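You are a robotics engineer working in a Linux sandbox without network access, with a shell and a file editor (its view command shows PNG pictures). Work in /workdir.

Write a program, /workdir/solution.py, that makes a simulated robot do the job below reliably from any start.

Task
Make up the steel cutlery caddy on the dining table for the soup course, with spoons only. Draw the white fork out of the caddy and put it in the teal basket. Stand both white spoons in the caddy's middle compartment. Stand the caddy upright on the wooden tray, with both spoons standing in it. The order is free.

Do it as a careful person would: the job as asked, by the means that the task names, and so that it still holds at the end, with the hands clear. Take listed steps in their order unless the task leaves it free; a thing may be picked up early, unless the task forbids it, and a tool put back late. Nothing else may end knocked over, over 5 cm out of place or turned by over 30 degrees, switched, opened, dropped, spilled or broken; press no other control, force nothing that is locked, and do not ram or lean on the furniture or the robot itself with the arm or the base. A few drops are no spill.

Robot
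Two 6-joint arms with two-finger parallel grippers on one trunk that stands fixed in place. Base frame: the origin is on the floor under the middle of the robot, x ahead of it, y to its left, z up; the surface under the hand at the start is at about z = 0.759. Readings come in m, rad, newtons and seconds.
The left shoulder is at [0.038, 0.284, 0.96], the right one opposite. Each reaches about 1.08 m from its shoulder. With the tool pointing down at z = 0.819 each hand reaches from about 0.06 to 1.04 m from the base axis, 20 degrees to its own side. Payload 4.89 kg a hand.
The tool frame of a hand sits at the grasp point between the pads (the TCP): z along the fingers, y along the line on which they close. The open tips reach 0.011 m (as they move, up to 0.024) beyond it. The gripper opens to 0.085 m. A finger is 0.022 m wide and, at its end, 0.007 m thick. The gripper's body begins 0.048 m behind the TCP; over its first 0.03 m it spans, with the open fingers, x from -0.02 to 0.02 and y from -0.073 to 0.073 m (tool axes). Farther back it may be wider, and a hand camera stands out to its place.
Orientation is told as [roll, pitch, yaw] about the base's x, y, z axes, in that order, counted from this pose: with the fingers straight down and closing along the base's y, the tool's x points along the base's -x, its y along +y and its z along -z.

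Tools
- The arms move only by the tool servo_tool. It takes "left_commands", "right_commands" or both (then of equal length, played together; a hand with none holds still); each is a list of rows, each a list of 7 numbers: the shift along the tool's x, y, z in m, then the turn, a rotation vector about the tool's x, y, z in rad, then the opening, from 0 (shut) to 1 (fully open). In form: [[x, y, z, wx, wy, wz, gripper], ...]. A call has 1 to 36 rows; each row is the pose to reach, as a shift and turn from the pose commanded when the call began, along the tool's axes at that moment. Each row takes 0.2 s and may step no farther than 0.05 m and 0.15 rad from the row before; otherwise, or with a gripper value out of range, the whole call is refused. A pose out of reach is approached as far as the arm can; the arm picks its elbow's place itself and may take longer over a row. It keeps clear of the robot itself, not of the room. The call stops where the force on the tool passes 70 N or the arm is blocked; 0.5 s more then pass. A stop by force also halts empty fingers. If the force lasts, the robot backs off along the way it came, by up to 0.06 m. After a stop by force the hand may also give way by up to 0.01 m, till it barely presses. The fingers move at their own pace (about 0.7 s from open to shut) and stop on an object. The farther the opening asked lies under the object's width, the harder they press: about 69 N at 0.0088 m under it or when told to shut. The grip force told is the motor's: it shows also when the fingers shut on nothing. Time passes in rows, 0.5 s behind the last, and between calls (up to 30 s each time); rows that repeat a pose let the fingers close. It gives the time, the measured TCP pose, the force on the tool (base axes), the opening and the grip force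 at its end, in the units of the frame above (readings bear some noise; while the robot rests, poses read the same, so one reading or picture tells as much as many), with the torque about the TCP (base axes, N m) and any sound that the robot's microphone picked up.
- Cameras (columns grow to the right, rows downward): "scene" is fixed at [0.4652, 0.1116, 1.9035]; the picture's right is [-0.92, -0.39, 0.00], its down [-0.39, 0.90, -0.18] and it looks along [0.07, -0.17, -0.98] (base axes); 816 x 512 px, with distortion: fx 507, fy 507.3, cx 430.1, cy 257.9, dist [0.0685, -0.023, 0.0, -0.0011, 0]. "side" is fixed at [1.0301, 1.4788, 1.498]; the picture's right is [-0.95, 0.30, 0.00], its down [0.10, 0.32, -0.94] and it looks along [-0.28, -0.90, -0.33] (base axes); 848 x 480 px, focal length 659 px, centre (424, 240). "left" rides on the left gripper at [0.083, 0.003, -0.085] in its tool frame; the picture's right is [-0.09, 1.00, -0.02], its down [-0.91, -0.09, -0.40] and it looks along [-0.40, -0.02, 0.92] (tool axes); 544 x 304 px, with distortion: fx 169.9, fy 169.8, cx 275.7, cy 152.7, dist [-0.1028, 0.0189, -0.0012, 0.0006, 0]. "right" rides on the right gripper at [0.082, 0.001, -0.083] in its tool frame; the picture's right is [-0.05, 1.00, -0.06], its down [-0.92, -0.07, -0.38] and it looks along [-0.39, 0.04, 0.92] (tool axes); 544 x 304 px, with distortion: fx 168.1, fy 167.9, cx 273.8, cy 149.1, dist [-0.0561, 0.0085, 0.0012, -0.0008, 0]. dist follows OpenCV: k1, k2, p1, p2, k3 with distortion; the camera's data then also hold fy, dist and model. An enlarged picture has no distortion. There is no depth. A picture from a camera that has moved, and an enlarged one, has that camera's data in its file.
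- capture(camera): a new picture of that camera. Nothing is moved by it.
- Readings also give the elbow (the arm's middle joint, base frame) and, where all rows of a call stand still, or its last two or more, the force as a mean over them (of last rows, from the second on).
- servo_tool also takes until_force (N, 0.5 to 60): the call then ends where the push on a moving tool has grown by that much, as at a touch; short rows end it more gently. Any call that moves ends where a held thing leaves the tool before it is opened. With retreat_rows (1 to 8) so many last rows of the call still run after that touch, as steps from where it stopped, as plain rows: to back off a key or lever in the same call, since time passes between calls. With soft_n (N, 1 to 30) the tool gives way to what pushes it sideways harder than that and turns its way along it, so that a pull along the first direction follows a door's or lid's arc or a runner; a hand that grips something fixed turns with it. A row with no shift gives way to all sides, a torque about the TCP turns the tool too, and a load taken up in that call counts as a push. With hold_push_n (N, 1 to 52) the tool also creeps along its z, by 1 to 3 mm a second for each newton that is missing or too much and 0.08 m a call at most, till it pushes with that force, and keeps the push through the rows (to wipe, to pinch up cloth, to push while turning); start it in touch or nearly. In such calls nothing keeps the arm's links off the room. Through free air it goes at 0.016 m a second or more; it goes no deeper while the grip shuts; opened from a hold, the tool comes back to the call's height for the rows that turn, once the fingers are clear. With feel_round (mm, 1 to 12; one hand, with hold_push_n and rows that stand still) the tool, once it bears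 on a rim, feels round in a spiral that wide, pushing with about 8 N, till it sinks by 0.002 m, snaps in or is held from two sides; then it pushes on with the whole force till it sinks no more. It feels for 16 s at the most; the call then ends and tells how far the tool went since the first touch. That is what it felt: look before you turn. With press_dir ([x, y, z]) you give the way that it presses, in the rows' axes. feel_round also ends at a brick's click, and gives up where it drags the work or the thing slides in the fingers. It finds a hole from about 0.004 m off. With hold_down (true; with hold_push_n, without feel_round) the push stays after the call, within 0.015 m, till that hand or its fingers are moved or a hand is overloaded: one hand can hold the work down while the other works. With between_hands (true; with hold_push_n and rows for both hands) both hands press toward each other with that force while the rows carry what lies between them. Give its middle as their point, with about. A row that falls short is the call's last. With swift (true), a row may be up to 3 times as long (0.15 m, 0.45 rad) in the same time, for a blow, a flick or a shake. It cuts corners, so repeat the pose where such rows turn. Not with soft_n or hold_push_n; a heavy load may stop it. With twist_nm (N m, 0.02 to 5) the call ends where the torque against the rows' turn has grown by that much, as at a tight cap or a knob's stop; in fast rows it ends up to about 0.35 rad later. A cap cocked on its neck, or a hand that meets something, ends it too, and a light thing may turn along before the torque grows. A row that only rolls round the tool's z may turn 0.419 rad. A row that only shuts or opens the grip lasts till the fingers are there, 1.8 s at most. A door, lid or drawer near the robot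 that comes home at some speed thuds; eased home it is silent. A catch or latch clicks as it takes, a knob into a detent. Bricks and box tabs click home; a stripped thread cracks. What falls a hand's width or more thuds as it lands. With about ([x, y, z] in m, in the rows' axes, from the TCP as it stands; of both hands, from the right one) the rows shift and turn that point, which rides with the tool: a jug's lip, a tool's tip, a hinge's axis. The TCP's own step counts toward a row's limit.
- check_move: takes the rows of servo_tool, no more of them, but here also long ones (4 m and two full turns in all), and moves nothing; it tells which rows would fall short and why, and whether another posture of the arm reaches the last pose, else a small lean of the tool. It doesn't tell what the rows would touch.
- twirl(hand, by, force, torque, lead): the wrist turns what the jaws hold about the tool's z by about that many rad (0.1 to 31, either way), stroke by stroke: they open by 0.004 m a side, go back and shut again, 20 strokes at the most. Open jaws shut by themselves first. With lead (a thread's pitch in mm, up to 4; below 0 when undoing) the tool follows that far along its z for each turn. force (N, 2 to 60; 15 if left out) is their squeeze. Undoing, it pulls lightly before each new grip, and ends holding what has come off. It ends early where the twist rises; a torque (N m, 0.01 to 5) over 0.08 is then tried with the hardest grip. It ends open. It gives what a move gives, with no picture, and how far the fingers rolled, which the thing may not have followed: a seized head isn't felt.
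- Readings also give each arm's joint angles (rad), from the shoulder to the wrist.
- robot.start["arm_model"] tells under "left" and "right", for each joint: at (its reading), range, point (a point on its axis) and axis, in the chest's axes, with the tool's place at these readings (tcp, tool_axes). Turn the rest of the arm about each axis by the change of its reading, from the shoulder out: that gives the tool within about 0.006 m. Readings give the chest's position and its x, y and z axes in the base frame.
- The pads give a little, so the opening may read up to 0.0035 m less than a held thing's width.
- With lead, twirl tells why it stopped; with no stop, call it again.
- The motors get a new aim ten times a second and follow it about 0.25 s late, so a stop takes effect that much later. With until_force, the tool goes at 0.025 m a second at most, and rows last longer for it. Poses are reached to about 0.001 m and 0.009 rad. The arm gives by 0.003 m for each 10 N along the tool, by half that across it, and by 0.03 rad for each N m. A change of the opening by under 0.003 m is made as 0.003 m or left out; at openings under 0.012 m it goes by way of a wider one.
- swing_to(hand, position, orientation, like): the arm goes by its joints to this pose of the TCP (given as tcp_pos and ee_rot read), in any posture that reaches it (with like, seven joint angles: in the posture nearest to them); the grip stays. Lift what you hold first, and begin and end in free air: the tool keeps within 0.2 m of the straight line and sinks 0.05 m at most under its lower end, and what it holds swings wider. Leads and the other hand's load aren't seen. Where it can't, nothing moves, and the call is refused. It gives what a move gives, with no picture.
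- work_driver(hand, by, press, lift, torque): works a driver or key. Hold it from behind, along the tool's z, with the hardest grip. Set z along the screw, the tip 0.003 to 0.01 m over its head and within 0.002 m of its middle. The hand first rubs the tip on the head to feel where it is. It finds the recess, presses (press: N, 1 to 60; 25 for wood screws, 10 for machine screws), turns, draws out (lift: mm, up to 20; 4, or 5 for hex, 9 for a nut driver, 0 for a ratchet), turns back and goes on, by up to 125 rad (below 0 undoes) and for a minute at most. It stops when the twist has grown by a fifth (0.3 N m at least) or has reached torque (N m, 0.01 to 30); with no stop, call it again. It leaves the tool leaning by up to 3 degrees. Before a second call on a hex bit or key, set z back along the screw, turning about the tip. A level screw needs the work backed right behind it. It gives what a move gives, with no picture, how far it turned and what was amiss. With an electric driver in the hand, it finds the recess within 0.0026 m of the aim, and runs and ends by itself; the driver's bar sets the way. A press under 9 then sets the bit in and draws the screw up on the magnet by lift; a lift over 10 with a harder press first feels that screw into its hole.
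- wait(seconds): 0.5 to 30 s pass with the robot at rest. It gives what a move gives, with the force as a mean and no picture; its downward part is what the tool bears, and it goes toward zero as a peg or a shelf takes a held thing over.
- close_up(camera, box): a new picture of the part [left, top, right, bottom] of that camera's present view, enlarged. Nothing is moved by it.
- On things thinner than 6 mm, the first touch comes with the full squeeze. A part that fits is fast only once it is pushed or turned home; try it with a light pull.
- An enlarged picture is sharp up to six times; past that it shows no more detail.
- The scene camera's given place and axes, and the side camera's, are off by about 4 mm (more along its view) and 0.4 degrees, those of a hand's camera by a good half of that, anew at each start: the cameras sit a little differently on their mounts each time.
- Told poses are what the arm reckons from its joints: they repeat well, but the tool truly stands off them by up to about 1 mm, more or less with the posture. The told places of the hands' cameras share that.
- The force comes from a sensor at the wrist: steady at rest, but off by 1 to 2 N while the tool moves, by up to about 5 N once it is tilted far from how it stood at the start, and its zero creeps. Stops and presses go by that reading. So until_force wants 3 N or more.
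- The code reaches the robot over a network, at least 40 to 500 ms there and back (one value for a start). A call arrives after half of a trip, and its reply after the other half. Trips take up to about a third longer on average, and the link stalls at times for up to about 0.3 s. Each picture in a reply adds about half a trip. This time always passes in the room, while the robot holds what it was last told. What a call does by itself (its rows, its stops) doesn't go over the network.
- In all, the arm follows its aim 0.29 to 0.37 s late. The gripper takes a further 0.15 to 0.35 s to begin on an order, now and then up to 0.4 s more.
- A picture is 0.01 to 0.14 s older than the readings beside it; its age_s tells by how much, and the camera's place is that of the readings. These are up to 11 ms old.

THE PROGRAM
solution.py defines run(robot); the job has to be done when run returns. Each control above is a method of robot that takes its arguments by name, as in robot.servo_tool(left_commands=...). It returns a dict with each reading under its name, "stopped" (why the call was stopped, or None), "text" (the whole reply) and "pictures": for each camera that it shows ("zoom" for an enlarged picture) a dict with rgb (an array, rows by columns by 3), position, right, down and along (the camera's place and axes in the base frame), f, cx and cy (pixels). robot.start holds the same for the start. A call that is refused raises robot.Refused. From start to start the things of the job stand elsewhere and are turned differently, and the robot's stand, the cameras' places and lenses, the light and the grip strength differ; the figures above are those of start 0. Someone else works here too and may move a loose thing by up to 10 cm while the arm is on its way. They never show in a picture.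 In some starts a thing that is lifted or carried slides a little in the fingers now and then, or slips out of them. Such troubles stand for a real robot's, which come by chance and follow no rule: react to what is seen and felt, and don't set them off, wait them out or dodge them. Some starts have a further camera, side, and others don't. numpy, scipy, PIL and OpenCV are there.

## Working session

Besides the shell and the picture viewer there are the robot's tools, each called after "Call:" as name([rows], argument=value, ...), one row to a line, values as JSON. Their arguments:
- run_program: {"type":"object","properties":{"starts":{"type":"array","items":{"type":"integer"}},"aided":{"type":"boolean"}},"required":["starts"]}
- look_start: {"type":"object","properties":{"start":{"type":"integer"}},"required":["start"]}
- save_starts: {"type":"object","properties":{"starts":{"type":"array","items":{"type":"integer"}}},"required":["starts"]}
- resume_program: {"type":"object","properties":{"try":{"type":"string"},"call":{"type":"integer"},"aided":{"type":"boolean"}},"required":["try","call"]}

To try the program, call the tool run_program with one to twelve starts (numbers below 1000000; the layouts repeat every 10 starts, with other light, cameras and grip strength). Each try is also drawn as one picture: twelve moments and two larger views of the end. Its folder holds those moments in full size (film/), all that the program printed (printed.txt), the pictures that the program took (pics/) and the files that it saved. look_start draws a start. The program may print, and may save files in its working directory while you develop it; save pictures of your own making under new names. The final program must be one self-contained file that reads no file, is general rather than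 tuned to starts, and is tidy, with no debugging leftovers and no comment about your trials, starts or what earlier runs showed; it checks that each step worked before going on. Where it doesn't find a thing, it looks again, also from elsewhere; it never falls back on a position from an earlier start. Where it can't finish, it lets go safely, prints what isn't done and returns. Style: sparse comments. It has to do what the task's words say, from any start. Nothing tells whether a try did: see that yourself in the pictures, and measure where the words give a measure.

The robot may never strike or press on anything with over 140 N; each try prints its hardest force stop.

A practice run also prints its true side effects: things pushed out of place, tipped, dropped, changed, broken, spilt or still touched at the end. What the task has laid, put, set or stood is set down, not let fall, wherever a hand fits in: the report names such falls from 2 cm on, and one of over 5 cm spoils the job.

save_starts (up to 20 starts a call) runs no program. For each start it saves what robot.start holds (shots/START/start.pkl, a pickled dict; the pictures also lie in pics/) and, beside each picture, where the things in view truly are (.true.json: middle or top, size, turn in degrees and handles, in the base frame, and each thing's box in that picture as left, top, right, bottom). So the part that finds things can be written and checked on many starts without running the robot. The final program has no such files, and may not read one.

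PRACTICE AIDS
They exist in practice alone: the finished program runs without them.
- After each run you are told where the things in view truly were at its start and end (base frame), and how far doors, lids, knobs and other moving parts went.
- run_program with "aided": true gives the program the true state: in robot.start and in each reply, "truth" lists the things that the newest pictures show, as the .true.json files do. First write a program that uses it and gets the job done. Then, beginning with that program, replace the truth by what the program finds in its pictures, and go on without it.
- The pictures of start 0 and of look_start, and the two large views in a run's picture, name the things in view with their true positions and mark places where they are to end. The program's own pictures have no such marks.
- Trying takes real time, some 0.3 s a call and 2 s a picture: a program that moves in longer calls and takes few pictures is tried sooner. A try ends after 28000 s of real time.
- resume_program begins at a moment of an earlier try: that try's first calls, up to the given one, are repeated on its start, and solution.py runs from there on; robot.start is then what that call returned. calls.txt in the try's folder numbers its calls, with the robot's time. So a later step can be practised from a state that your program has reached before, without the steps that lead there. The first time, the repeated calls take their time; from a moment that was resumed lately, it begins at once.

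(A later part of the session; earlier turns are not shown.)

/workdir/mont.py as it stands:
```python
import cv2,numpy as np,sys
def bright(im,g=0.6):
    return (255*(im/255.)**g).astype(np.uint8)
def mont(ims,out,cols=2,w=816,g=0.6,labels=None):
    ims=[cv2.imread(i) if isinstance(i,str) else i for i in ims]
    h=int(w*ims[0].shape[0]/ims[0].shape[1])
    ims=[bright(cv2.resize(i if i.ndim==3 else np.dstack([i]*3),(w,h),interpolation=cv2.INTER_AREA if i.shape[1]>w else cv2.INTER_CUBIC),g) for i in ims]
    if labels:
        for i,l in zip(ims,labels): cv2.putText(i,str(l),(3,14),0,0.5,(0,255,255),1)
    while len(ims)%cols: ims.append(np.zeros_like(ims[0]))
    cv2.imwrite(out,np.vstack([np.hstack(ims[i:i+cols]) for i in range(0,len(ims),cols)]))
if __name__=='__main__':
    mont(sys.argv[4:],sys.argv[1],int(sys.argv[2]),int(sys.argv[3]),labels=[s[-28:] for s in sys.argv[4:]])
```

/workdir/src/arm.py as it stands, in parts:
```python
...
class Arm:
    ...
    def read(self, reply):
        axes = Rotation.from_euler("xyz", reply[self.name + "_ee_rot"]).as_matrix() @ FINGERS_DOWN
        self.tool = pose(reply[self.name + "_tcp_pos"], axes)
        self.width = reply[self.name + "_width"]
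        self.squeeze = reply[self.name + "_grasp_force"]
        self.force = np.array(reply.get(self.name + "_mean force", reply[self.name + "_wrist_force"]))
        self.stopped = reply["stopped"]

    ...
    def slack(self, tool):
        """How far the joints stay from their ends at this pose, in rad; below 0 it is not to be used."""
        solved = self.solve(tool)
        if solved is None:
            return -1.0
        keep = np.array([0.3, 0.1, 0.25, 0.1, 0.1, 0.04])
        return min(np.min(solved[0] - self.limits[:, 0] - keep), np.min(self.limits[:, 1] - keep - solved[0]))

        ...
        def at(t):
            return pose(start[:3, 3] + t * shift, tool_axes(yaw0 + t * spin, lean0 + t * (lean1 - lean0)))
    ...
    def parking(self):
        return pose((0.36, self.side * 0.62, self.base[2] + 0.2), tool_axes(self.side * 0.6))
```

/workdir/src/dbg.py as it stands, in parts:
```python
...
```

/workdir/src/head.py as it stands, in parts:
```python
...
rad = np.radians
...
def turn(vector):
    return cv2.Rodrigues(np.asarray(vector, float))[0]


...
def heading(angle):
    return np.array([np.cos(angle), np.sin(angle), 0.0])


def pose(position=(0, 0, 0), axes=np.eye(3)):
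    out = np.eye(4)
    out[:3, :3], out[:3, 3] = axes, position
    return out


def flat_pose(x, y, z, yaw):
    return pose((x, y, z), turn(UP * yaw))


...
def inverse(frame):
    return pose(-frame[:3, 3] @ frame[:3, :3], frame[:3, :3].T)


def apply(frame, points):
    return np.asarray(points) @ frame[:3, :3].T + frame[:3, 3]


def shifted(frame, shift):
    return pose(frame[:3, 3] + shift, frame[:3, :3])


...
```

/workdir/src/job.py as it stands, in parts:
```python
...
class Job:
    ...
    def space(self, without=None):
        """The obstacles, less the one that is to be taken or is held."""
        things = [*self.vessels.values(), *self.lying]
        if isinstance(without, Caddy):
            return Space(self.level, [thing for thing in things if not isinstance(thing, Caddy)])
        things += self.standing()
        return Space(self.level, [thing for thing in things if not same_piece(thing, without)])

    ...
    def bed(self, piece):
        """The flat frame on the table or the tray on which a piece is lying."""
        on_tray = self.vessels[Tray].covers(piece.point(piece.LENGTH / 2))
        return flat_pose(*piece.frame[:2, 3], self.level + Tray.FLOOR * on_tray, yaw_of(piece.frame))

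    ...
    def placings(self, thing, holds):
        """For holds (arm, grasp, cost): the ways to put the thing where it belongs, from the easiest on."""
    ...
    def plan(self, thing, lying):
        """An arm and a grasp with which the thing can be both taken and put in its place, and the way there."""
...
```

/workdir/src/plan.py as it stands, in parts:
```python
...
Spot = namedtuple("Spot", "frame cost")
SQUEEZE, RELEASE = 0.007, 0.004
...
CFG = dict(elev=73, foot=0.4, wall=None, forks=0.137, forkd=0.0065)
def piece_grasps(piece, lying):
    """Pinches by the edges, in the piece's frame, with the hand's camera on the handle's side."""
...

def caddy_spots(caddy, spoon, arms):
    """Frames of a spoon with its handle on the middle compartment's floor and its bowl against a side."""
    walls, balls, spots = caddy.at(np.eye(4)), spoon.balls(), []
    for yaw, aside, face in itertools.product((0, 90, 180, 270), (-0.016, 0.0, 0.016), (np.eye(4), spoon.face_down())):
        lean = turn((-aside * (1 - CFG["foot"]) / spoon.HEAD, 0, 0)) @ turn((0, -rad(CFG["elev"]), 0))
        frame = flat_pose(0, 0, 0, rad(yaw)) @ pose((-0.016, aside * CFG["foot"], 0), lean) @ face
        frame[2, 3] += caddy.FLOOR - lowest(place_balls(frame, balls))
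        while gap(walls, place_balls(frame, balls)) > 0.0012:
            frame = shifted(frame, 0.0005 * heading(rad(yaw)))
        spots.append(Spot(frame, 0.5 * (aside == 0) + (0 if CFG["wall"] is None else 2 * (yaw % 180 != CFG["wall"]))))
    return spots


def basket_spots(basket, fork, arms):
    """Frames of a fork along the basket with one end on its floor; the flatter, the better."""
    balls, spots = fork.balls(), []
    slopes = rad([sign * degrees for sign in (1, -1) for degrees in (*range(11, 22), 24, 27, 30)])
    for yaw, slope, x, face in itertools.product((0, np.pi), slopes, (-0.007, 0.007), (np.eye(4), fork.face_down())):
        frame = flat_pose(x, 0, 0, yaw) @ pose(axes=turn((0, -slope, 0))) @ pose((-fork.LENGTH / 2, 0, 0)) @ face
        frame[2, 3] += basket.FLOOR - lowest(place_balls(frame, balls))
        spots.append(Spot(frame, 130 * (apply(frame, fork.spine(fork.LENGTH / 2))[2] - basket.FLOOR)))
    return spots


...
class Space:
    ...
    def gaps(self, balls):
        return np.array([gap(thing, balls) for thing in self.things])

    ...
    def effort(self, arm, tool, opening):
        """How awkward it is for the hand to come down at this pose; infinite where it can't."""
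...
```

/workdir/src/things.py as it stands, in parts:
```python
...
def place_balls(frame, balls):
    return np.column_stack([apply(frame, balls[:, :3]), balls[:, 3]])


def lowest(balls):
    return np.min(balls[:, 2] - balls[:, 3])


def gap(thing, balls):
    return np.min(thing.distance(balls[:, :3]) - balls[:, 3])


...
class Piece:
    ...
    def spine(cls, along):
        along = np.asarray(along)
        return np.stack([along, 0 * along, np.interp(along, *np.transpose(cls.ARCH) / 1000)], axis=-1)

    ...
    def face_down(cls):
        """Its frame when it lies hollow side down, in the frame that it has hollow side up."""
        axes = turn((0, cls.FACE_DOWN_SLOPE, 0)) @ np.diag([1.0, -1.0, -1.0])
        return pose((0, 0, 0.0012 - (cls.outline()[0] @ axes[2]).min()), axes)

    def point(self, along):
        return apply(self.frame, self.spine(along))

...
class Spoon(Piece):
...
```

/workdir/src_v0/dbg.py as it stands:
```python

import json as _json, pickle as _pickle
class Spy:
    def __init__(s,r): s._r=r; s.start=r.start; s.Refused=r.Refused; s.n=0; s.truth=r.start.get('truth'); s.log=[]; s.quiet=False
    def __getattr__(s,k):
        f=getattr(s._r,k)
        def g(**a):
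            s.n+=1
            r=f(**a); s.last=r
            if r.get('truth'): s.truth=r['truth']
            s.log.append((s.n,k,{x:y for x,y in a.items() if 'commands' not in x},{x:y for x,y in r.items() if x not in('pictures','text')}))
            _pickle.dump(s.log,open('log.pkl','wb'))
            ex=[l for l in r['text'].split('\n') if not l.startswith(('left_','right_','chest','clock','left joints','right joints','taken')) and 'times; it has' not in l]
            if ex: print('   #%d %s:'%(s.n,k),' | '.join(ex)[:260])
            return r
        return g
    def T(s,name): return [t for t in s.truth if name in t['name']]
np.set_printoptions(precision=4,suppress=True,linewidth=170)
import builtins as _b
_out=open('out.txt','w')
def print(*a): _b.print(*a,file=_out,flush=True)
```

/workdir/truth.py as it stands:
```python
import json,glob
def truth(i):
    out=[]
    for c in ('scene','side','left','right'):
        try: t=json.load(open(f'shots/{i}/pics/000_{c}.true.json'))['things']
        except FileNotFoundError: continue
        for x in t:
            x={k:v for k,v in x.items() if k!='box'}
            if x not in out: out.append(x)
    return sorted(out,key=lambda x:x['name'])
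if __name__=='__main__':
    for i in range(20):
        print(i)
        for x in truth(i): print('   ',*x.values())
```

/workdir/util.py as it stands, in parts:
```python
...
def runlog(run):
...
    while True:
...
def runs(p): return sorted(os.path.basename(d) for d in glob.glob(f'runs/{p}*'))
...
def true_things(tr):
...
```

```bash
                return self.release(arm)
            self.check_hold(arm)
            self.rise(arm)
        raise Setback(f"the {arm.load.NAME} did not go down into the {kind.NAME}")

    def lower(self, arm, kind, spot):
        """Bring the load down on its spot, looking again on the way. False where it has to be tried anew."""
        heavy = isinstance(arm.load, Caddy)
        for height in (0.03, -0.012 if heavy else 0.0):
            strayed = self.track(arm, kind)
            self.inspect(arm)
            goal = self.vessels[kind].frame @ spot.frame @ inverse(arm.load.frame)
            above = shifted(goal, (arm.tool[2, 3] - goal[2, 3] - 0.003) * UP)
            if strayed > 0.015 or arm.short_of(above) > 0.02 or arm.line(arm.tool, goal)[2] > 0.15:
                return False
            arrived = arm.feel(above, shifted(goal, height * UP), speed=0.025 if height > 0 else 0.01,
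                               force=6 if heavy else 3.5)
            DBG("lowered", arrived, arm.tool[2, 3] - goal[2, 3], arm.force)
            self.check_hold(arm)
            if not arrived and height > 0:
                return False
        if heavy:
            return not arrived and arm.short_of(goal) < 0.025
        return arm.short_of(goal) < 0.008

    def release(self, arm):
        opening, arm.load = max(arm.width + RELEASE, 0.016), None
        arm.grip(opening)
        self.rise(arm)

    def let_go(self):
        """Set down what a hand still holds, where it was taken from if it gets there, and lift the hands clear."""
        for arm in self.arms:
            if arm.load is not None and arm.holds():
                goal = self.origin @ inverse(arm.load.frame)
                try:
                    back = self.travel(arm, goal)
                except Setback:
                    back = False
                drop = lowest(place_balls(arm.tool @ arm.load.frame, arm.load.balls())) - self.level
                arm.feel(goal if back else shifted(arm.tool, -drop * UP))
                self.release(arm)
            arm.load = None
            self.rise(arm)

    def misplaced(self, kind):
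        """The things of this kind that are not where they belong, and whether each is lying."""
        if kind is Caddy:
            yield self.vessels[Caddy], False
            return
        for local, piece in zip(self.contents, self.standing()):
            if isinstance(piece, kind) and not in_place(local):
                yield piece, False
        for piece in self.loose(kind):
            yield piece, True

    def shift(self, kind):
        """Put one thing of this kind where it belongs."""
        missing = 2 - sum(map(in_place, self.contents)) if kind is Spoon else 1
        for thing, lying in itertools.islice(self.misplaced(kind), missing):
            plan = self.plan(thing, lying)
            if plan:
                arm, grasp, way = plan
                self.take(arm, thing, grasp, way, lying)
                return self.deliver(arm)
        raise Setback(f"no {kind.NAME} was found that a hand can take")

    def work(self):
        """Look, do the next thing that is undone, and look again. Gives what is left undone."""
        tries, undone = Counter(), list(self.GOALS)
        while tries["look"] < 3:
            try:
                tries["look"] += 1
                self.survey()
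                if not self.fork_in_basket and not any(isinstance(piece, Fork) for piece in self.contents):
                    self.look_into_basket()
                tries["look"], undone = 0, self.undone()
                kind = next((kind for kind in undone if tries[kind] < self.TRIES[kind]), None)
                if kind is None:
                    break
                tries[kind] += 1
                self.shift(kind)
            except (Setback, self.robot.Refused) as trouble:
                print(f"Looking again: {trouble}.")
                self.let_go()
        return undone

    def finish(self):
        for arm in self.arms:
            try:
                self.park(arm)
            except (Setback, self.robot.Refused) as trouble:
                print(f"Left as it is: {trouble}.")


def same_piece(one, other):
    if not (isinstance(one, Piece) and type(one) is type(other)):
        return False
    return np.linalg.norm(one.point(one.HEAD) - other.point(one.HEAD)) < 0.012


def in_place(piece):
    """Whether a piece, given in the caddy's frame, is a spoon standing in the middle compartment."""
    return isinstance(piece, Spoon) and abs(piece.point(0.06)[0]) < Caddy.DIVIDER


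def run(robot):
    robot = DBG_robot(robot)
    job = Job(robot)
    undone = job.work()
    job.finish()
    DBG_end(job)
    print("Not done: " + "; ".join(job.UNDONE[kind] for kind in undone) + "." if undone else "Done.")
E
sed -i 's/^FULL_OPEN = 0.085/FULL_OPEN = 0.085\nTABLE_HEIGHT = 0.76/' src/head.py
cat > src/dbg.py <<'E'


import pickle as _pickle, builtins as _b, time as _time
np.set_printoptions(precision=4,suppress=True,linewidth=170)
_out=open('out.txt','w'); _log=open('log.pk','wb')
def DBG(*a): _b.print('[%d %.0fs]'%(SPY.n,SPY.clock),*a,file=_out,flush=True)
def print(*a): DBG('PRINT',*a); _b.print('[%d]'%SPY.n,*a)
class Spy:
    def __init__(s,r):
        s._r=r; s.start=r.start; s.Refused=r.Refused; s.n=0; s.truth=r.start.get('truth'); s.clock=0
        _pickle.dump((0,'start',{},{x:y for x,y in r.start.items() if x not in('pictures','text')}),_log)
    def __getattr__(s,k):
        f=getattr(s._r,k)
        def g(**a):
            s.n+=1
            try: r=f(**a)
            except s.Refused as e: DBG('REFUSED',k,e); raise
            s.last=r; s.clock=r.get('clock',s.clock)
            if r.get('truth') and k!='close_up': s.truth=r['truth']
            _pickle.dump((s.n,k,{x:y for x,y in a.items() if 'commands' not in x},{x:y for x,y in r.items() if x not in('pictures','text')}),_log); _log.flush()
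            ex=[l for l in r['text'].split('\n') if not l.startswith(('left_','right_','chest','clock','left joints','right joints','taken')) and 'times; it has' not in l]
            if ex and (k!='check_move' or 'would fall short' in r['text']): DBG('   ',k,' | '.join(ex)[:260])
            return r
        return g
def DBG_robot(r):
    global SPY
    SPY=Spy(r); DBG_config(); return SPY
def _tpose(t): return pose(t.get('centre',t.get('top')),turn(UP*rad(t['yaw']))@turn([0,-rad(t.get('tilt',0)),0]))
def _true(name): return [t for t in SPY.truth or [] if t['name']==name]
def DBG_vessel(m,v):
    ts=_true({'caddy':'cutlery caddy','basket':'slotted basket','tray':'tray'}[v.NAME]); e=''
    if ts:
        F=_tpose(ts[0]); F[2,3]-={'caddy':.0625,'basket':.0575,'tray':.009}[v.NAME]
        e='err %s %.1fdeg'%(((v.frame[:3,3]-F[:3,3])*1000).round(1),np.degrees(wrap(2*(yaw_of(v.frame)-yaw_of(F)))/2))
    DBG(m,v.NAME,v.frame[:3,3].round(3),'%.0f'%np.degrees(yaw_of(v.frame)),e)
def DBG_piece(m,p):
    e=''
    ts=[type(p)(_tpose(t)@pose((-p.LENGTH/2,0,-0.0057))) for t in _true('plastic '+p.NAME)]
    if ts:
        b=min(ts,key=lambda t:np.linalg.norm(t.point(.1)-p.point(.1))); R=b.frame[:3,:3]
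        e='err head%s foot%s true tilt %.0f'%(((p.point(.13)-b.point(.13))@R*1000).round(0),((p.point(0.)-b.point(0.))@R*1000).round(0),np.degrees(np.arcsin(R[2,0])))
    DBG(m,p.NAME,'m%.2f'%p.match,p.point(.13).round(3),'tilt %.0f up %.2f'%(np.degrees(np.arcsin(p.frame[2,0])),p.frame[2,2]),e)
def DBG_survey(j):
    for v in j.vessels.values(): DBG_vessel('survey',v)
    for p,l in zip(j.standing(),j.contents): DBG_piece('standing head%s foot%s'%((l.point(.13)*1000).round(),(l.point(0)*1000).round()),p)
def DBG_plan(cost,arm,grasp,spot,take,put):
    ln=lambda T:np.degrees(np.arccos(-T[2,2]))
    DBG('plan %.2f'%cost,arm.name,'pad',(apply(grasp.tool,.017*UP)*1000).round(),'open %.3f'%grasp.opening,'lean %.0f -> %.0f'%(ln(take),ln(put)),'slack %.2f %.2f'%(arm.slack(take),arm.slack(put)),'spot',(spot.frame[:3,3]*1000).round(),'yaw %.0f elev %.0f'%(np.degrees(yaw_of(spot.frame)),np.degrees(np.arcsin(spot.frame[2,0]))))
def DBG_end(j):
    DBG('END',[(t['name'],t.get('tilt')) for t in SPY.truth or [] if 'plastic' in t['name']],'cpu %.0f'%_time.process_time())
def DBG_config(): pass
E
cat > build.sh <<'E'
#!/bin/sh
cd /workdir; cat src/head.py src/things.py src/view.py src/find.py src/arm.py src/plan.py src/job.py src/dbg.py $@ > solution.py; python3 -m py_compile solution.py
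E
chmod +x build.sh; ./build.sh; grep -n "fall short" -r runs/*/out.txt runs/*/printed.txt | head -5 | cut -c1-400; python3 - <<'E'
import os
os.chdir('/workdir')
u=open('util.py').read()
u=u.replace('''def runlog(run): return pickle.load(open(glob.glob(f'runs/{run}*/log.pkl')[0],'rb'))''','''def runlog(run):
    old=glob.glob(f'runs/{run}*/log.pkl')
    if old: return pickle.load(open(old[0],'rb'))
    f=open(sorted(glob.glob(f'runs/{run}*/log.pk'),key=len)[0],'rb'); out=[]
    while True:
        try: out.append(pickle.load(f))
        except EOFError: return out''')
open('util.py','w').write(u)
E
```

```text
runs/002_start1/printed.txt:34:{'stopped': None, 'text': 'left hand would fall short: row 2 (row 2: joint 3 at its end (1 is at the shoulder); short by 0.574 m and 0.0 rad; no clear posture reaches the last pose from here)', 'left hand would fall short': 'row 2 (row 2: joint 3 at its end (1 is at the shoulder); short by 0.574 m and 0.0 rad; no clear posture reaches the last pose from here)', 'trut
```

```bash
cd /workdir && cat > t4.py <<'E'
from util import *
import time,sys
for m in ('arm','plan','job'): exec(open(f'src/{m}.py').read())
src=open('src/dbg.py').read(); exec(src[src.index('def DBG_plan'):src.index('def DBG_end')])
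class Fake:
    Refused=ValueError
    def __init__(s,k): s.start=pickle.load(open(f'shots/{k}/start.pkl','rb'))
    def check_move(s,**k): return {'text':''}
def mk(k):
    T=true_things(runlog(runs('006')[k])[0][3]['truth'])
    j=Job(Fake(k)); j.level=T['caddy'].frame[2,3]; j.vessels={Tray:T['tray'],Basket:T['basket'],Caddy:T['caddy']}
    for a in j.arms: a.tool=a.parking()
    for s in T['spoon']: s.frame=j.bed(s)
    return j,T
if __name__=='__main__':
  for k in map(int,sys.argv[1:]):
    j,T=mk(k); print('== layout',k); t0=time.time(); C=T['caddy']
    j.contents=[T['fork'].at(inverse(C.frame)@T['fork'].frame)]
    j.plan(T['fork'],False) or print('FORK FAIL'); j.contents=[]
    for s in T['spoon']:
        p=j.plan(s,True)
        if not p: print('SPOON FAIL'); continue
        j.contents.append(Spoon(j.placings(s,[(p[0],p[1],0)])[0][3].frame))
    j.plan(C,False) or print('CADDY FAIL'); print('%.0fs'%(time.time()-t0))
E
(python3 t4.py 0 1 2 3 4 > /tmp/a 2>&1 & python3 t4.py 5 6 7 8 9 > /tmp/b 2>&1; wait); cat /tmp/a /tmp/b | tr '\n' '~' | sed 's/\(holds [0-9]*\)~/\1 /g' | tr '~' '\n'
```

```text
== layout 0
holds 436 plan 6.04 right pad [134.   0.   6.] open 0.040 lean 25 -> 21 slack 0.81 0.45 spot [70. -0.  4.] yaw 180 elev 21
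holds 60 plan 0.75 left pad [126.   0.  10.] open 0.050 lean 35 -> 38 slack 0.94 0.65 spot [ 6.  5. 10.] yaw 76 elev 72
holds 50 plan 1.75 right pad [127.   0.   9.] open 0.050 lean 21 -> 52 slack 0.01 0.48 spot [-6. -5. 10.] yaw -104 elev 72
holds 68 plan 2.33 left pad [-28.   0.  95.] open 0.018 lean 0 -> 0 slack 1.00 0.50 spot [13. 27.  9.] yaw 180 elev 0
2s
== layout 1
holds 220 plan 5.92 right pad [136.   0.   8.] open 0.040 lean 34 -> 16 slack 0.70 0.61 spot [-71.   0.   3.] yaw 0 elev 19
holds 40 plan 0.84 right pad [126.   0.  10.] open 0.050 lean 35 -> 38 slack 0.69 0.58 spot [ 6.  5. 10.] yaw 76 elev 72
holds 80 plan 1.84 right pad [126.   0.  10.] open 0.050 lean 35 -> 38 slack 0.69 0.82 spot [-3.  0. 10.] yaw 180 elev 73
holds 36 plan 2.69 left pad [ -8. -43. 102.] open 0.018 lean 30 -> 30 slack 0.48 0.35 spot [0. 0. 9.] yaw -90 elev 0
1s
== layout 2
holds 178 plan 5.84 right pad [134.   0.   6.] open 0.040 lean 34 -> 15 slack 1.14 0.31 spot [-70.   0.   4.] yaw 0 elev 20
holds 80 plan 0.67 right pad [126.   0.  10.] open 0.050 lean 35 -> 38 slack 0.79 0.87 spot [-6.  5. 10.] yaw 104 elev 72
holds 66 plan 1.08 left pad [126.   0.  10.] open 0.050 lean 35 -> 38 slack 0.69 0.51 spot [-6. -5. 10.] yaw -104 elev 72
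holds 46 plan 3.59 right pad [28.  4. 96.] open 0.018 lean 15 -> 15 slack 1.16 0.29 spot [ 25. -71.   9.] yaw 0 elev 0
2s
== layout 3
holds 396 plan 6.22 left pad [134.   0.   6.] open 0.040 lean 25 -> 21 slack 0.98 0.22 spot [-70.   0.   4.] yaw 0 elev 21
holds 66 plan 1.18 left pad [127.   0.   9.] open 0.050 lean 21 -> 52 slack 0.43 1.02 spot [ 6.  5. 10.] yaw 76 elev 72
holds 76 plan 1.13 left pad [126.   0.  10.] open 0.050 lean 35 -> 38 slack 0.75 0.65 spot [-6. -5. 10.] yaw -104 elev 72
holds 48 plan 2.59 right pad [28. -4. 96.] open 0.018 lean 15 -> 15 slack 0.61 0.45 spot [28. 12.  9.] yaw 0 elev 0
2s
== layout 4
holds 266 plan 6.07 right pad [134.   0.   6.] open 0.040 lean 27 -> 21 slack 0.83 0.51 spot [70. -0.  4.] yaw 180 elev 21
holds 78 plan 0.84 left pad [126.   0.  10.] open 0.050 lean 35 -> 38 slack 0.92 0.71 spot [ 6.  5. 10.] yaw 76 elev 72
holds 80 plan 1.65 right pad [125.   0.  11.] open 0.050 lean 42 -> 31 slack 0.52 1.08 spot [-3.  0. 10.] yaw 180 elev 73
holds 61 plan 2.29 right pad [  0. -43. 100.] open 0.018 lean 0 -> 0 slack 0.96 0.45 spot [  5. -55.   9.] yaw 0 elev 0
2s
== layout 5
holds 380 plan 6.07 right pad [134.   0.   6.] open 0.040 lean 27 -> 21 slack 0.69 0.89 spot [-84.   0.   4.] yaw 0 elev 21
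holds 76 plan 0.68 right pad [126.   0.  10.] open 0.050 lean 35 -> 38 slack 0.76 0.65 spot [-6.  5. 10.] yaw 104 elev 72
holds 78 plan 1.02 right pad [126.   0.  10.] open 0.050 lean 35 -> 38 slack 0.52 0.56 spot [ 6. -5. 10.] yaw -76 elev 72
holds 60 plan 2.80 right pad [28.  4. 96.] open 0.018 lean 15 -> 15 slack 0.77 0.36 spot [-7. 29.  9.] yaw 180 elev 0
2s
== layout 6
holds 408 plan 6.02 right pad [134.   0.   6.] open 0.040 lean 25 -> 21 slack 0.88 0.68 spot [-70.   0.   4.] yaw 0 elev 21
holds 40 plan 0.80 left pad [126.   0.  10.] open 0.050 lean 35 -> 38 slack 0.78 1.13 spot [-6. -5. 10.] yaw -104 elev 72
holds 62 plan 1.61 left pad [125.   0.  11.] open 0.050 lean 42 -> 31 slack 0.57 0.84 spot [ 3.  0. 10.] yaw 0 elev 73
holds 63 plan 3.43 left pad [  8.  43. 102.] open 0.018 lean 30 -> 30 slack 0.86 0.28 spot [-12. -27.   9.] yaw 90 elev 0
2s
== layout 7
holds 430 plan 5.99 right pad [134.   0.   6.] open 0.040 lean 27 -> 21 slack 1.08 0.89 spot [-84.   0.   4.] yaw 0 elev 21
holds 48 plan 1.41 left pad [129.   0.   7.] open 0.050 lean 7 -> 66 slack 0.64 0.81 spot [ 6. -5. 10.] yaw -76 elev 72
holds 68 plan 1.14 left pad [126.   0.  10.] open 0.050 lean 35 -> 38 slack 0.49 0.68 spot [-6.  5. 10.] yaw 104 elev 72
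holds 80 plan 2.21 left pad [-28.   0.  95.] open 0.018 lean 0 -> 0 slack 0.93 0.47 spot [0. 0. 9.] yaw -120 elev 0
2s
== layout 8
holds 348 plan 6.05 right pad [136.   0.  -2.] open 0.040 lean 36 -> 43 slack 0.63 0.71 spot [82. -0.  7.] yaw 180 elev 32
holds 80 plan 0.75 right pad [126.   0.  10.] open 0.050 lean 35 -> 38 slack 0.61 0.85 spot [-6. -5. 10.] yaw -104 elev 72
holds 50 SPOON FAIL
holds 80 plan 1.86 right pad [  0.  43. 100.] open 0.018 lean 0 -> 0 slack 0.70 0.65 spot [0. 0. 9.] yaw 0 elev 0
3s
== layout 9
holds 264 plan 5.85 right pad [134.   0.   6.] open 0.040 lean 34 -> 15 slack 0.78 0.99 spot [-70.   0.   4.] yaw 0 elev 20
holds 80 plan 0.75 left pad [126.   0.  10.] open 0.050 lean 35 -> 38 slack 0.66 0.55 spot [ 6.  5. 10.] yaw 76 elev 72
holds 36 SPOON FAIL
holds 70 plan 2.91 right pad [ -8. -43. 102.] open 0.018 lean 30 -> 30 slack 1.09 0.33 spot [-45. -32.   9.] yaw -150 elev 0
2s
```

```bash
cd /workdir && python3 - <<'E'
p=open('src/plan.py').read()
i=p.index('def caddy_spots'); j=p.index('def basket_spots')
p=p[:i]+'''def caddy_spots(caddy, spoon, arms):
    """Frames of a spoon with its handle on the middle compartment's floor and its bowl against a side, or near it."""
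    walls, balls, spots = caddy.at(np.eye(4)), spoon.balls(), []
    for yaw, aside, face in itertools.product((0, 90, 180, 270), (-0.018, 0.0, 0.018), (np.eye(4), spoon.face_down())):
        lean = turn((-aside * (1 - CFG["foot"]) / spoon.HEAD, 0, 0)) @ turn((0, -rad(CFG["elev"]), 0))
        frame = flat_pose(0, 0, 0, rad(yaw)) @ pose((-0.022, aside * CFG["foot"], 0), lean) @ face
        frame[2, 3] += caddy.FLOOR - lowest(place_balls(frame, balls))
        while gap(walls, place_balls(frame, balls)) > 0.001:
            frame = shifted(frame, 0.0005 * heading(rad(yaw)))
        for short in (0.0, 0.005, 0.01, 0.016):
            upright = pose(frame[:3, 3], turn(heading(rad(yaw - 90)) * short / spoon.HEAD) @ frame[:3, :3])
            spots.append(Spot(upright, 0.5 * (aside == 0) + 120 * short + (0 if CFG["wall"] is None else 2 * (yaw % 180 != CFG["wall"]))))
    return spots


'''+p[j:]
p=p.replace("130 * (apply(frame, fork.spine(fork.LENGTH / 2))[2] - basket.FLOOR)","200 * (apply(frame, (fork.LENGTH / 2, 0, 0.0055))[2] - 0.025)")
open('src/plan.py','w').write(p)
E
(python3 t4.py 0 1 2 3 4 > /tmp/a 2>&1 & python3 t4.py 5 6 7 8 9 > /tmp/b 2>&1; wait); cat /tmp/b | tr '\n' '~' | sed 's/\(holds [0-9]*\)~/\1 /g' | tr '~' '\n' | tail -12; grep -c FAIL /tmp/a /tmp/b; ./build.sh
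```

```text
== layout 8
holds 348 plan 3.81 right pad [134.   0.   6.] open 0.040 lean 27 -> 22 slack 0.52 0.45 spot [84. -0.  4.] yaw 180 elev 20
holds 80 plan 0.76 right pad [126.   0.  10.] open 0.050 lean 35 -> 38 slack 0.61 0.86 spot [-7. -5. 10.] yaw -105 elev 72
holds 50 plan 4.54 right pad [129.   0.   7.] open 0.050 lean 7 -> 70 slack 0.20 0.20 spot [ 7. -5. 10.] yaw -70 elev 77
holds 52 plan 1.96 right pad [  0.  43. 100.] open 0.018 lean 0 -> 0 slack 0.70 0.65 spot [0. 0. 9.] yaw 0 elev 0
2s
== layout 9
holds 264 plan 3.42 right pad [134.   0.   6.] open 0.040 lean 34 -> 16 slack 0.78 1.00 spot [-71.   0.   3.] yaw 0 elev 19
holds 80 plan 0.76 left pad [126.   0.  10.] open 0.050 lean 35 -> 38 slack 0.66 0.55 spot [ 7.  5. 10.] yaw 75 elev 72
holds 36 SPOON FAIL
holds 70 plan 2.91 right pad [ -8. -43. 102.] open 0.018 lean 30 -> 30 slack 1.09 0.33 spot [-45. -32.   9.] yaw -150 elev 0
2s
/tmp/a:0
/tmp/b:1
```

Call:
run_program(starts=[0,2,5], aided=true)

```text
start 0: the program crashed; ended at 0 s after 1 calls; force stops 0; side effects: none; picture: runs/007_start0/film.png
truly, at the start (base frame, m): plastic fork middle [0.586, -0.031, 0.847], turned -11.0 degrees; slotted basket middle [0.442, -0.295, 0.817], turned 130.0 degrees; plastic spoon middle [0.293, -0.051, 0.765], turned -99.0 degrees; middle caddy compartment top [0.596, 0.03, 0.769], turned -116.0 degrees; plastic spoon middle [0.419, 0.171, 0.765], turned -139.0 degrees; cutlery caddy middle [0.596, 0.03, 0.822], turned -116.0 degrees; tray top [0.861, 0.034, 0.768], turned 89.0 degrees
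truly, at the end (base frame, m): plastic fork middle [0.586, -0.031, 0.847], turned -11.0 degrees; slotted basket middle [0.442, -0.295, 0.817], turned 130.0 degrees; plastic spoon middle [0.293, -0.051, 0.765], turned -99.0 degrees; middle caddy compartment top [0.596, 0.03, 0.769], turned -116.0 degrees; plastic spoon middle [0.419, 0.171, 0.765], turned -139.0 degrees; cutlery caddy middle [0.596, 0.03, 0.822], turned -116.0 degrees; tray top [0.861, 0.034, 0.768], turned 89.0 degrees
Traceback (most recent call last):
  File "solution.py", line 1510, in run
    undone = job.work()
  File "solution.py", line 1474, in work
    self.survey()
    ~~~~~~~~~~~^^
  File "solution.py", line 1183, in survey
    self.park(arm)
    ~~~~~~~~~^^^^^
  File "solution.py", line 1129, in park
    if arm.short_of(arm.parking()) > 0.02 and not self.travel(arm, arm.parking()):
                                                  ~~~~~~~~~~~^^^^^^^^^^^^^^^^^^^^
  File "solution.py", line 1114, in travel
    for way in itertools.islice(self.space(arm.load).ways(arm, arm.tool, goal, arm.opening, arm.load), 4):
               ~~~~~~~~~~~~~~~~^^^^^^^^^^^^^^^^^^^^^^^^^^^^^^^^^^^^^^^^^^^^^^^^^^^^^^^^^^^^^^^^^^^^^^^^^^
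  File "solution.py", line 1058, in ways
    if all(self.passable(arm, tool, opening, load) for tool in way[:0:-1]):
       ~~~^^^^^^^^^^^^^^^^^^^^^^^^^^^^^^^^^^^^^^^^^^^^^^^^^^^^^^^^^^^^^^^^
  File "solution.py", line 1058, in <genexpr>
    if all(self.passable(arm, tool, opening, load) for tool in way[:0:-1]):
           ~~~~~~~~~~~~~^^^^^^^^^^^^^^^^^^^^^^^^^^
  File "solution.py", line 1044, in passable
    if arm.slack(tool) < -0.02 or self.gaps(arm.balls(tool, opening)).min() < 0.01:
                                  ~~~~~~~~~~~~~~~~~~~~~~~~~~~~~~~~~~~~~~~^^
ValueError: zero-size array to reduction operation minimum which has no identity

start 2: the program crashed; ended at 0 s after 1 calls; force stops 0; side effects: none; picture: runs/007_start2/film.png
truly, at the start (base frame, m): plastic fork middle [0.81, -0.191, 0.851], turned 70.0 degrees; slotted basket middle [0.331, -0.214, 0.82], turned 85.0 degrees; plastic spoon middle [0.551, -0.154, 0.768], turned 89.0 degrees; middle caddy compartment top [0.748, -0.19, 0.772], turned -21.0 degrees; plastic spoon middle [0.495, 0.062, 0.768], turned -133.0 degrees; cutlery caddy middle [0.748, -0.19, 0.825], turned -21.0 degrees; tray top [1.022, -0.073, 0.771], turned -90.0 degrees
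truly, at the end (base frame, m): plastic fork middle [0.81, -0.191, 0.851], turned 70.0 degrees; slotted basket middle [0.331, -0.214, 0.82], turned 85.0 degrees; plastic spoon middle [0.551, -0.154, 0.768], turned 89.0 degrees; middle caddy compartment top [0.748, -0.19, 0.772], turned -21.0 degrees; plastic spoon middle [0.495, 0.062, 0.768], turned -133.0 degrees; cutlery caddy middle [0.748, -0.19, 0.825], turned -21.0 degrees; tray top [1.022, -0.073, 0.771], turned -90.0 degrees
Traceback (most recent call last):
  File "solution.py", line 1510, in run
    undone = job.work()
  File "solution.py", line 1474, in work
    self.survey()
    ~~~~~~~~~~~^^
  File "solution.py", line 1183, in survey
    self.park(arm)
    ~~~~~~~~~^^^^^
  File "solution.py", line 1129, in park
    if arm.short_of(arm.parking()) > 0.02 and not self.travel(arm, arm.parking()):
                                                  ~~~~~~~~~~~^^^^^^^^^^^^^^^^^^^^
  File "solution.py", line 1114, in travel
    for way in itertools.islice(self.space(arm.load).ways(arm, arm.tool, goal, arm.opening, arm.load), 4):
               ~~~~~~~~~~~~~~~~^^^^^^^^^^^^^^^^^^^^^^^^^^^^^^^^^^^^^^^^^^^^^^^^^^^^^^^^^^^^^^^^^^^^^^^^^^
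  File "solution.py", line 1058, in ways
    if all(self.passable(arm, tool, opening, load) for tool in way[:0:-1]):
       ~~~^^^^^^^^^^^^^^^^^^^^^^^^^^^^^^^^^^^^^^^^^^^^^^^^^^^^^^^^^^^^^^^^
  File "solution.py", line 1058, in <genexpr>
    if all(self.passable(arm, tool, opening, load) for tool in way[:0:-1]):
           ~~~~~~~~~~~~~^^^^^^^^^^^^^^^^^^^^^^^^^^
  File "solution.py", line 1044, in passable
    if arm.slack(tool) < -0.02 or self.gaps(arm.balls(tool, opening)).min() < 0.01:
                                  ~~~~~~~~~~~~~~~~~~~~~~~~~~~~~~~~~~~~~~~^^
ValueError: zero-size array to reduction operation minimum which has no identity

start 5: the program crashed; ended at 1 s after 1 calls; force stops 0; side effects: none; picture: runs/007_start5/film.png
truly, at the start (base frame, m): plastic fork middle [0.635, -0.277, 0.844], turned -53.0 degrees; slotted basket middle [0.559, -0.426, 0.813], turned 15.0 degrees; plastic spoon middle [0.658, 0.089, 0.761], turned -48.0 degrees; middle caddy compartment top [0.669, -0.225, 0.765], turned -143.0 degrees; plastic spoon middle [0.382, 0.142, 0.761], turned 69.0 degrees; cutlery caddy middle [0.669, -0.225, 0.818], turned -143.0 degrees; tray top [1.02, -0.283, 0.764], turned 84.0 degrees
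truly, at the end (base frame, m): plastic fork middle [0.635, -0.277, 0.844], turned -53.0 degrees; slotted basket middle [0.559, -0.426, 0.813], turned 15.0 degrees; plastic spoon middle [0.658, 0.089, 0.761], turned -48.0 degrees; middle caddy compartment top [0.669, -0.225, 0.765], turned -143.0 degrees; plastic spoon middle [0.382, 0.142, 0.761], turned 69.0 degrees; cutlery caddy middle [0.669, -0.225, 0.818], turned -143.0 degrees; tray top [1.02, -0.283, 0.764], turned 84.0 degrees
Traceback (most recent call last):
  File "solution.py", line 1510, in run
    undone = job.work()
  File "solution.py", line 1474, in work
    self.survey()
    ~~~~~~~~~~~^^
  File "solution.py", line 1183, in survey
    self.park(arm)
    ~~~~~~~~~^^^^^
  File "solution.py", line 1129, in park
    if arm.short_of(arm.parking()) > 0.02 and not self.travel(arm, arm.parking()):
                                                  ~~~~~~~~~~~^^^^^^^^^^^^^^^^^^^^
  File "solution.py", line 1114, in travel
    for way in itertools.islice(self.space(arm.load).ways(arm, arm.tool, goal, arm.opening, arm.load), 4):
               ~~~~~~~~~~~~~~~~^^^^^^^^^^^^^^^^^^^^^^^^^^^^^^^^^^^^^^^^^^^^^^^^^^^^^^^^^^^^^^^^^^^^^^^^^^
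  File "solution.py", line 1058, in ways
    if all(self.passable(arm, tool, opening, load) for tool in way[:0:-1]):
       ~~~^^^^^^^^^^^^^^^^^^^^^^^^^^^^^^^^^^^^^^^^^^^^^^^^^^^^^^^^^^^^^^^^
  File "solution.py", line 1058, in <genexpr>
    if all(self.passable(arm, tool, opening, load) for tool in way[:0:-1]):
           ~~~~~~~~~~~~~^^^^^^^^^^^^^^^^^^^^^^^^^^
  File "solution.py", line 1044, in passable
    if arm.slack(tool) < -0.02 or self.gaps(arm.balls(tool, opening)).min() < 0.01:
                                  ~~~~~~~~~~~~~~~~~~~~~~~~~~~~~~~~~~~~~~~^^
ValueError: zero-size array to reduction operation minimum which has no identity
```

```bash
cd /workdir && sed -i 's/return np.array(\[gap(thing, balls) for thing in self.things\])/return np.array([gap(thing, balls) for thing in self.things] or [1.0])/' src/plan.py && ./build.sh; wc -l src/{head,things,view,find,arm,plan,job,dbg}.py; cat > t5.py <<'E'
from t4 import *
j,T=mk(9); C=T['caddy']; s=T['spoon'][1]
sp=j.space(s)
for g in piece_grasps(s,True):
    if g.opening>0.045: print('%.0f'%np.degrees(np.arccos(-g.tool[2,2])),[round(sp.effort(a,s.frame@g.tool,g.opening),2) for a in j.arms],[round(a.slack(s.frame@g.tool),2) for a in j.arms])
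print(j.plan(s,True) is not None)
j.contents=[Spoon(caddy_spots(C,s,0)[24].frame)]; print(j.contents[0].point(.13),j.contents[0].point(0))
sp=j.space(s); g=[g for g in piece_grasps(s,True) if g.opening>0.045][5]
for k in caddy_spots(C,s,0):
    if k.frame[2,2]<0: continue
    t=C.frame@k.frame@g.tool; a=j.arms[0]
    if max(a.slack(t) for a in j.arms)>0: print((Spoon(k.frame).point(.13)*1000).round(),[round(float(a.slack(t)),2) for a in j.arms],(sp.gaps(a.balls(t,g.width+RELEASE))*1000).round(1),(sp.gaps(place_balls(C.frame@k.frame,s.balls()))*1000).round(1)[2:])
E
python3 t5.py
```

```text
   82 src/head.py
  280 src/things.py
  209 src/view.py
  215 src/find.py
  134 src/arm.py
  144 src/plan.py
  449 src/job.py
   51 src/dbg.py
 1564 total
14 [np.float64(0.08), np.float64(0.09)] [np.float64(0.83), np.float64(0.64)]
7 [np.float64(0.12), np.float64(0.12)] [np.float64(0.92), np.float64(0.67)]
0 [np.float64(0.26), np.float64(0.26)] [np.float64(1.02), np.float64(0.7)]
7 [inf, inf] [np.float64(1.1), np.float64(0.73)]
14 [inf, inf] [np.float64(1.04), np.float64(0.78)]
21 [inf, inf] [np.float64(0.93), np.float64(0.82)]
28 [inf, inf] [np.float64(0.78), np.float64(0.87)]
35 [inf, inf] [np.float64(0.61), np.float64(0.93)]
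42 [inf, inf] [np.float64(0.42), np.float64(0.99)]
49 [inf, inf] [np.float64(0.17), np.float64(1.06)]
172 [inf, inf] [-1.0, np.float64(-0.78)]
179 [inf, inf] [-1.0, np.float64(-0.78)]
174 [inf, inf] [-1.0, np.float64(-0.23)]
167 [inf, inf] [-1.0, -1.0]
160 [inf, inf] [-1.0, -1.0]
153 [inf, inf] [-1.0, -1.0]
146 [inf, inf] [-1.0, np.float64(-0.15)]
139 [inf, inf] [-1.0, np.float64(-0.04)]
132 [inf, inf] [-1.0, np.float64(0.06)]
holds 36
False
[0.0178 0.0334 0.1367] [0.0072 0.0039 0.0102]
[ 18.  33. 137.] [0.71, 0.5] [115.4  85.    4.3   2. ] [ 0.8 -1.2]
[ 18.  29. 138.] [0.75, 0.46] [106.   82.2   8.7   1.9] [ 2.5 -1.2]
[ 18.  24. 138.] [0.78, 0.42] [96.4 80.1 13.   3. ] [ 2.9 -1.2]
[ 18.  18. 139.] [0.78, 0.38] [84.6 78.5 13.6  7.3] [ 3.4 -1.2]
[  0.  34. 137.] [0.67, 0.47] [117.8 105.2   5.2  -3.6] [ 0.9 -1.2]
[  0.  29. 138.] [0.71, 0.43] [108.6 103.    9.6  -3.5] [ 5.  -1.2]
[  0.  24. 139.] [0.75, 0.39] [ 99.5 101.3  13.1  -0.3] [ 9.5 -1.2]
[  0.  18. 140.] [0.76, 0.34] [ 88.4 100.2  13.7   5.9] [15.1 -1.2]
[-18.  33. 137.] [0.64, 0.43] [119.5 125.3   4.3  -3.5] [0.8 0. ]
[-18.  29. 138.] [0.68, 0.4] [110.1 124.3   8.7  -3.5] [2.5 2.4]
[-18.  24. 138.] [0.71, 0.36] [ 99.6 123.1  13.    0.3] [2.9 2.4]
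[-18.  18. 139.] [0.75, 0.31] [ 87.  121.2  13.6   6.5] [3.4 2.5]
[-31.  18. 137.] [-1.0, 1.0] [266.9  29.2  -2.4  -3.9] [0.9 4.8]
[-27.  18. 138.] [-1.0, 0.99] [269.8  22.8  -2.   -3.4] [4.6 4.5]
[-22.  18. 138.] [-1.0, 0.99] [272.5  16.5  -1.5  -3.2] [7.  4.2]
[-16.  18. 139.] [-1.0, 0.98] [275.8   9.4  -0.9  -0.8] [7.2 3.9]
[-32.   0. 137.] [-1.0, 1.01] [252.1  27.4   3.   -4.3] [0.7 4.7]
[-27.   0. 138.] [-1.0, 1.01] [255.1  20.8   4.3  -6. ] [4.6 4.4]
[-22.   0. 139.] [-1.0, 1.0] [257.8  14.3   7.   -6. ] [8.6 4.1]
[-16.   0. 140.] [-1.0, 0.99] [261.    6.6  11.4  -6. ] [13.4  3.8]
[-31. -18. 137.] [-0.0, 1.03] [190.2  26.   -2.4   4.8] [0.9 6.8]
[-27. -18. 138.] [0.01, 1.02] [187.9  19.4  -2.    5. ] [4.6 6.6]
[-22. -18. 138.] [0.02, 1.02] [185.3  12.8  -1.5   5. ] [7.  6.4]
[-16. -18. 139.] [0.02, 1.01] [181.7   5.2  -0.9   5.3] [7.2 6.2]
```

Call:
run_program(starts=[5], aided=true)

```text
start 5: the program ran to its end; ended at 164 s after 100 calls; force stops 0; side effects: basket was pushed out of place; basket is still touched; picture: runs/008_start5/film.png
truly, at the start (base frame, m): plastic fork middle [0.635, -0.277, 0.844], turned -53.0 degrees; slotted basket middle [0.559, -0.426, 0.813], turned 15.0 degrees; plastic spoon middle [0.658, 0.089, 0.761], turned -48.0 degrees; middle caddy compartment top [0.669, -0.225, 0.765], turned -143.0 degrees; plastic spoon middle [0.382, 0.142, 0.761], turned 69.0 degrees; cutlery caddy middle [0.669, -0.225, 0.818], turned -143.0 degrees; tray top [1.02, -0.283, 0.764], turned 84.0 degrees
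truly, at the end (base frame, m): plastic fork middle [0.328, -0.613, 1.079], turned -40.0 degrees; slotted basket middle [0.331, -0.601, 1.128], turned -36.0 degrees; plastic spoon middle [0.658, 0.089, 0.761], turned -48.0 degrees; plastic spoon middle [0.382, 0.142, 0.761], turned 69.0 degrees; cutlery caddy middle [0.669, -0.225, 0.818], turned -143.0 degrees; tray top [1.02, -0.283, 0.764], turned 84.0 degrees
[53] Looking again: the caddy is not standing where it was just seen.
[66] Looking again: the caddy is not standing where it was just seen.
[98] Looking again: the basket is not to be seen standing on the table.
[100] Not done: the fork is not in the basket; the two spoons do not stand in the middle compartment; the caddy does not stand on the tray.
```

```bash
cd /workdir && cut -c1-220 runs/008_start5/out.txt | head -50; sed -n 1,50p runs/008_start5/calls.txt | tail -22 | cut -c1-160
```

```text
[1 0s] calibrate left [-0.0016 -0.0005 -0.0039] 0.7745975570749802
[4 5s] calibrate right [ 0.0016  0.0012 -0.0041] 0.671732526732152
[17 21s] caddy share 0.9089966148832402 0.8385829659794997
[17 21s] contents [438, 363, 417] ['0.19', '0.00', '0.00', '0.27', '0.00', '0.00'] 0.7182146392498695
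[17 21s] survey tray [ 1.017 -0.284  0.755] 84 err [-3.5 -1.5 -0.4] 0.0deg
[17 21s] survey basket [ 0.56  -0.425  0.755] 15 err [ 1.3  1.4 -0.9] -0.0deg
[17 21s] survey caddy [ 0.669 -0.225  0.755] 37 err [-0.3 -0.3 -0.9] -0.4deg
[17 21s] standing head[-58. -40. 131.] foot[-59.   6.  10.] fork m0.72 [ 0.646 -0.292  0.886] tilt 68 up 0.37 err head[-2. -1. -0.] foot[-2. -1.  1.] true tilt 69
[17 21s] holds 376
[18 21s] plan 3.86 right pad [134.   0.   6.] open 0.040 lean 26 -> 22 slack 0.70 0.91 spot [-84.   0.   4.] yaw 0 elev 20
[20 33s] track right 0.91 caddy [ 0.669 -0.226  0.754] 37 err [-0.4 -0.5 -1.5] -0.4deg
[21 33s] recheck fork m0.74 [ 0.646 -0.292  0.886] tilt 68 up 0.37 err head[-2. -1. -0.] foot[-2. -1.  1.] true tilt 69
[23 37s] track right 0.90 caddy [ 0.669 -0.226  0.754] 37 err [-0.1 -0.7 -1.5] -0.4deg
[24 37s] recheck fork m0.74 [ 0.646 -0.292  0.886] tilt 69 up 0.37 err head[-2. -0. -1.] foot[-2. -1.  0.] true tilt 69
[26 44s] gripped 0.0248 63.3 0.0238
[29 50s] in hand fork m0.73 [ 0.646 -0.292  1.059] tilt 69 up 0.36 err head[-0. -0.  0.] foot[-0. -0.  1.] true tilt 69
[31 55s] plan 3.58 right pad [133.   0.   6.] open 0.025 lean 21 -> 21 slack 1.13 0.90 spot [-84.   0.   4.] yaw 0 elev 21
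[32 55s] track right 0.86 basket [ 0.559 -0.426  0.755] 15 err [ 0.4 -0.1 -0.9] -0.0deg
[33 55s] in hand fork m0.81 [ 0.595 -0.415  0.984] tilt 21 up 0.93 err head[-1. -0.  0.] foot[-1.  0.  0.] true tilt 21
[34 64s] lowered True 0.030033723971625514 [-0.9  0.   0.1]
[35 64s] track right 0.96 basket [ 0.557 -0.427  0.755] 15 err [-1.9 -0.5 -0.3] -0.1deg
[36 64s] in hand fork m0.85 [ 0.595 -0.417  0.84 ] tilt 22 up 0.93 err head[-0. -0.  1.] foot[-0. -0.  1.] true tilt 22
[37 70s] lowered True -3.9394622914357136e-05 [-1.1 -0.6  1.3]
[53 99s] caddy share 0.11747820654479511 0.8763826985184427
[53 99s] PRINT Looking again: the caddy is not standing where it was just seen.
[66 117s] caddy share 0.08380092171362233 0.8773650235558552
[66 117s] PRINT Looking again: the caddy is not standing where it was just seen.
[98 157s] PRINT Looking again: the basket is not to be seen standing on the table.
[100 164s] END [('plastic fork', 22), ('plastic spoon', 0), ('plastic spoon', 0)] cpu 16
[100 164s] PRINT Not done: the fork is not in the basket; the two spoons do not stand in the middle compartment; the caddy does not stand on the tray.
29 50.1 s close_up
30 50.8 s check_move
31 55.2 s servo_tool
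32 55.5 s close_up
33 56.1 s close_up
34 63.8 s servo_tool
35 64.2 s close_up
36 64.8 s close_up
37 69.9 s servo_tool
38 76.5 s servo_tool
39 78.9 s servo_tool
40 81.5 s servo_tool
41 81.8 s check_move
42 85.1 s servo_tool
43 85.5 s close_up
44 86.1 s close_up
45 86.6 s close_up
46 87.2 s close_up
47 88.3 s close_up
48 89.0 s check_move
49 94.1 s servo_tool
50 94.4 s close_up
```

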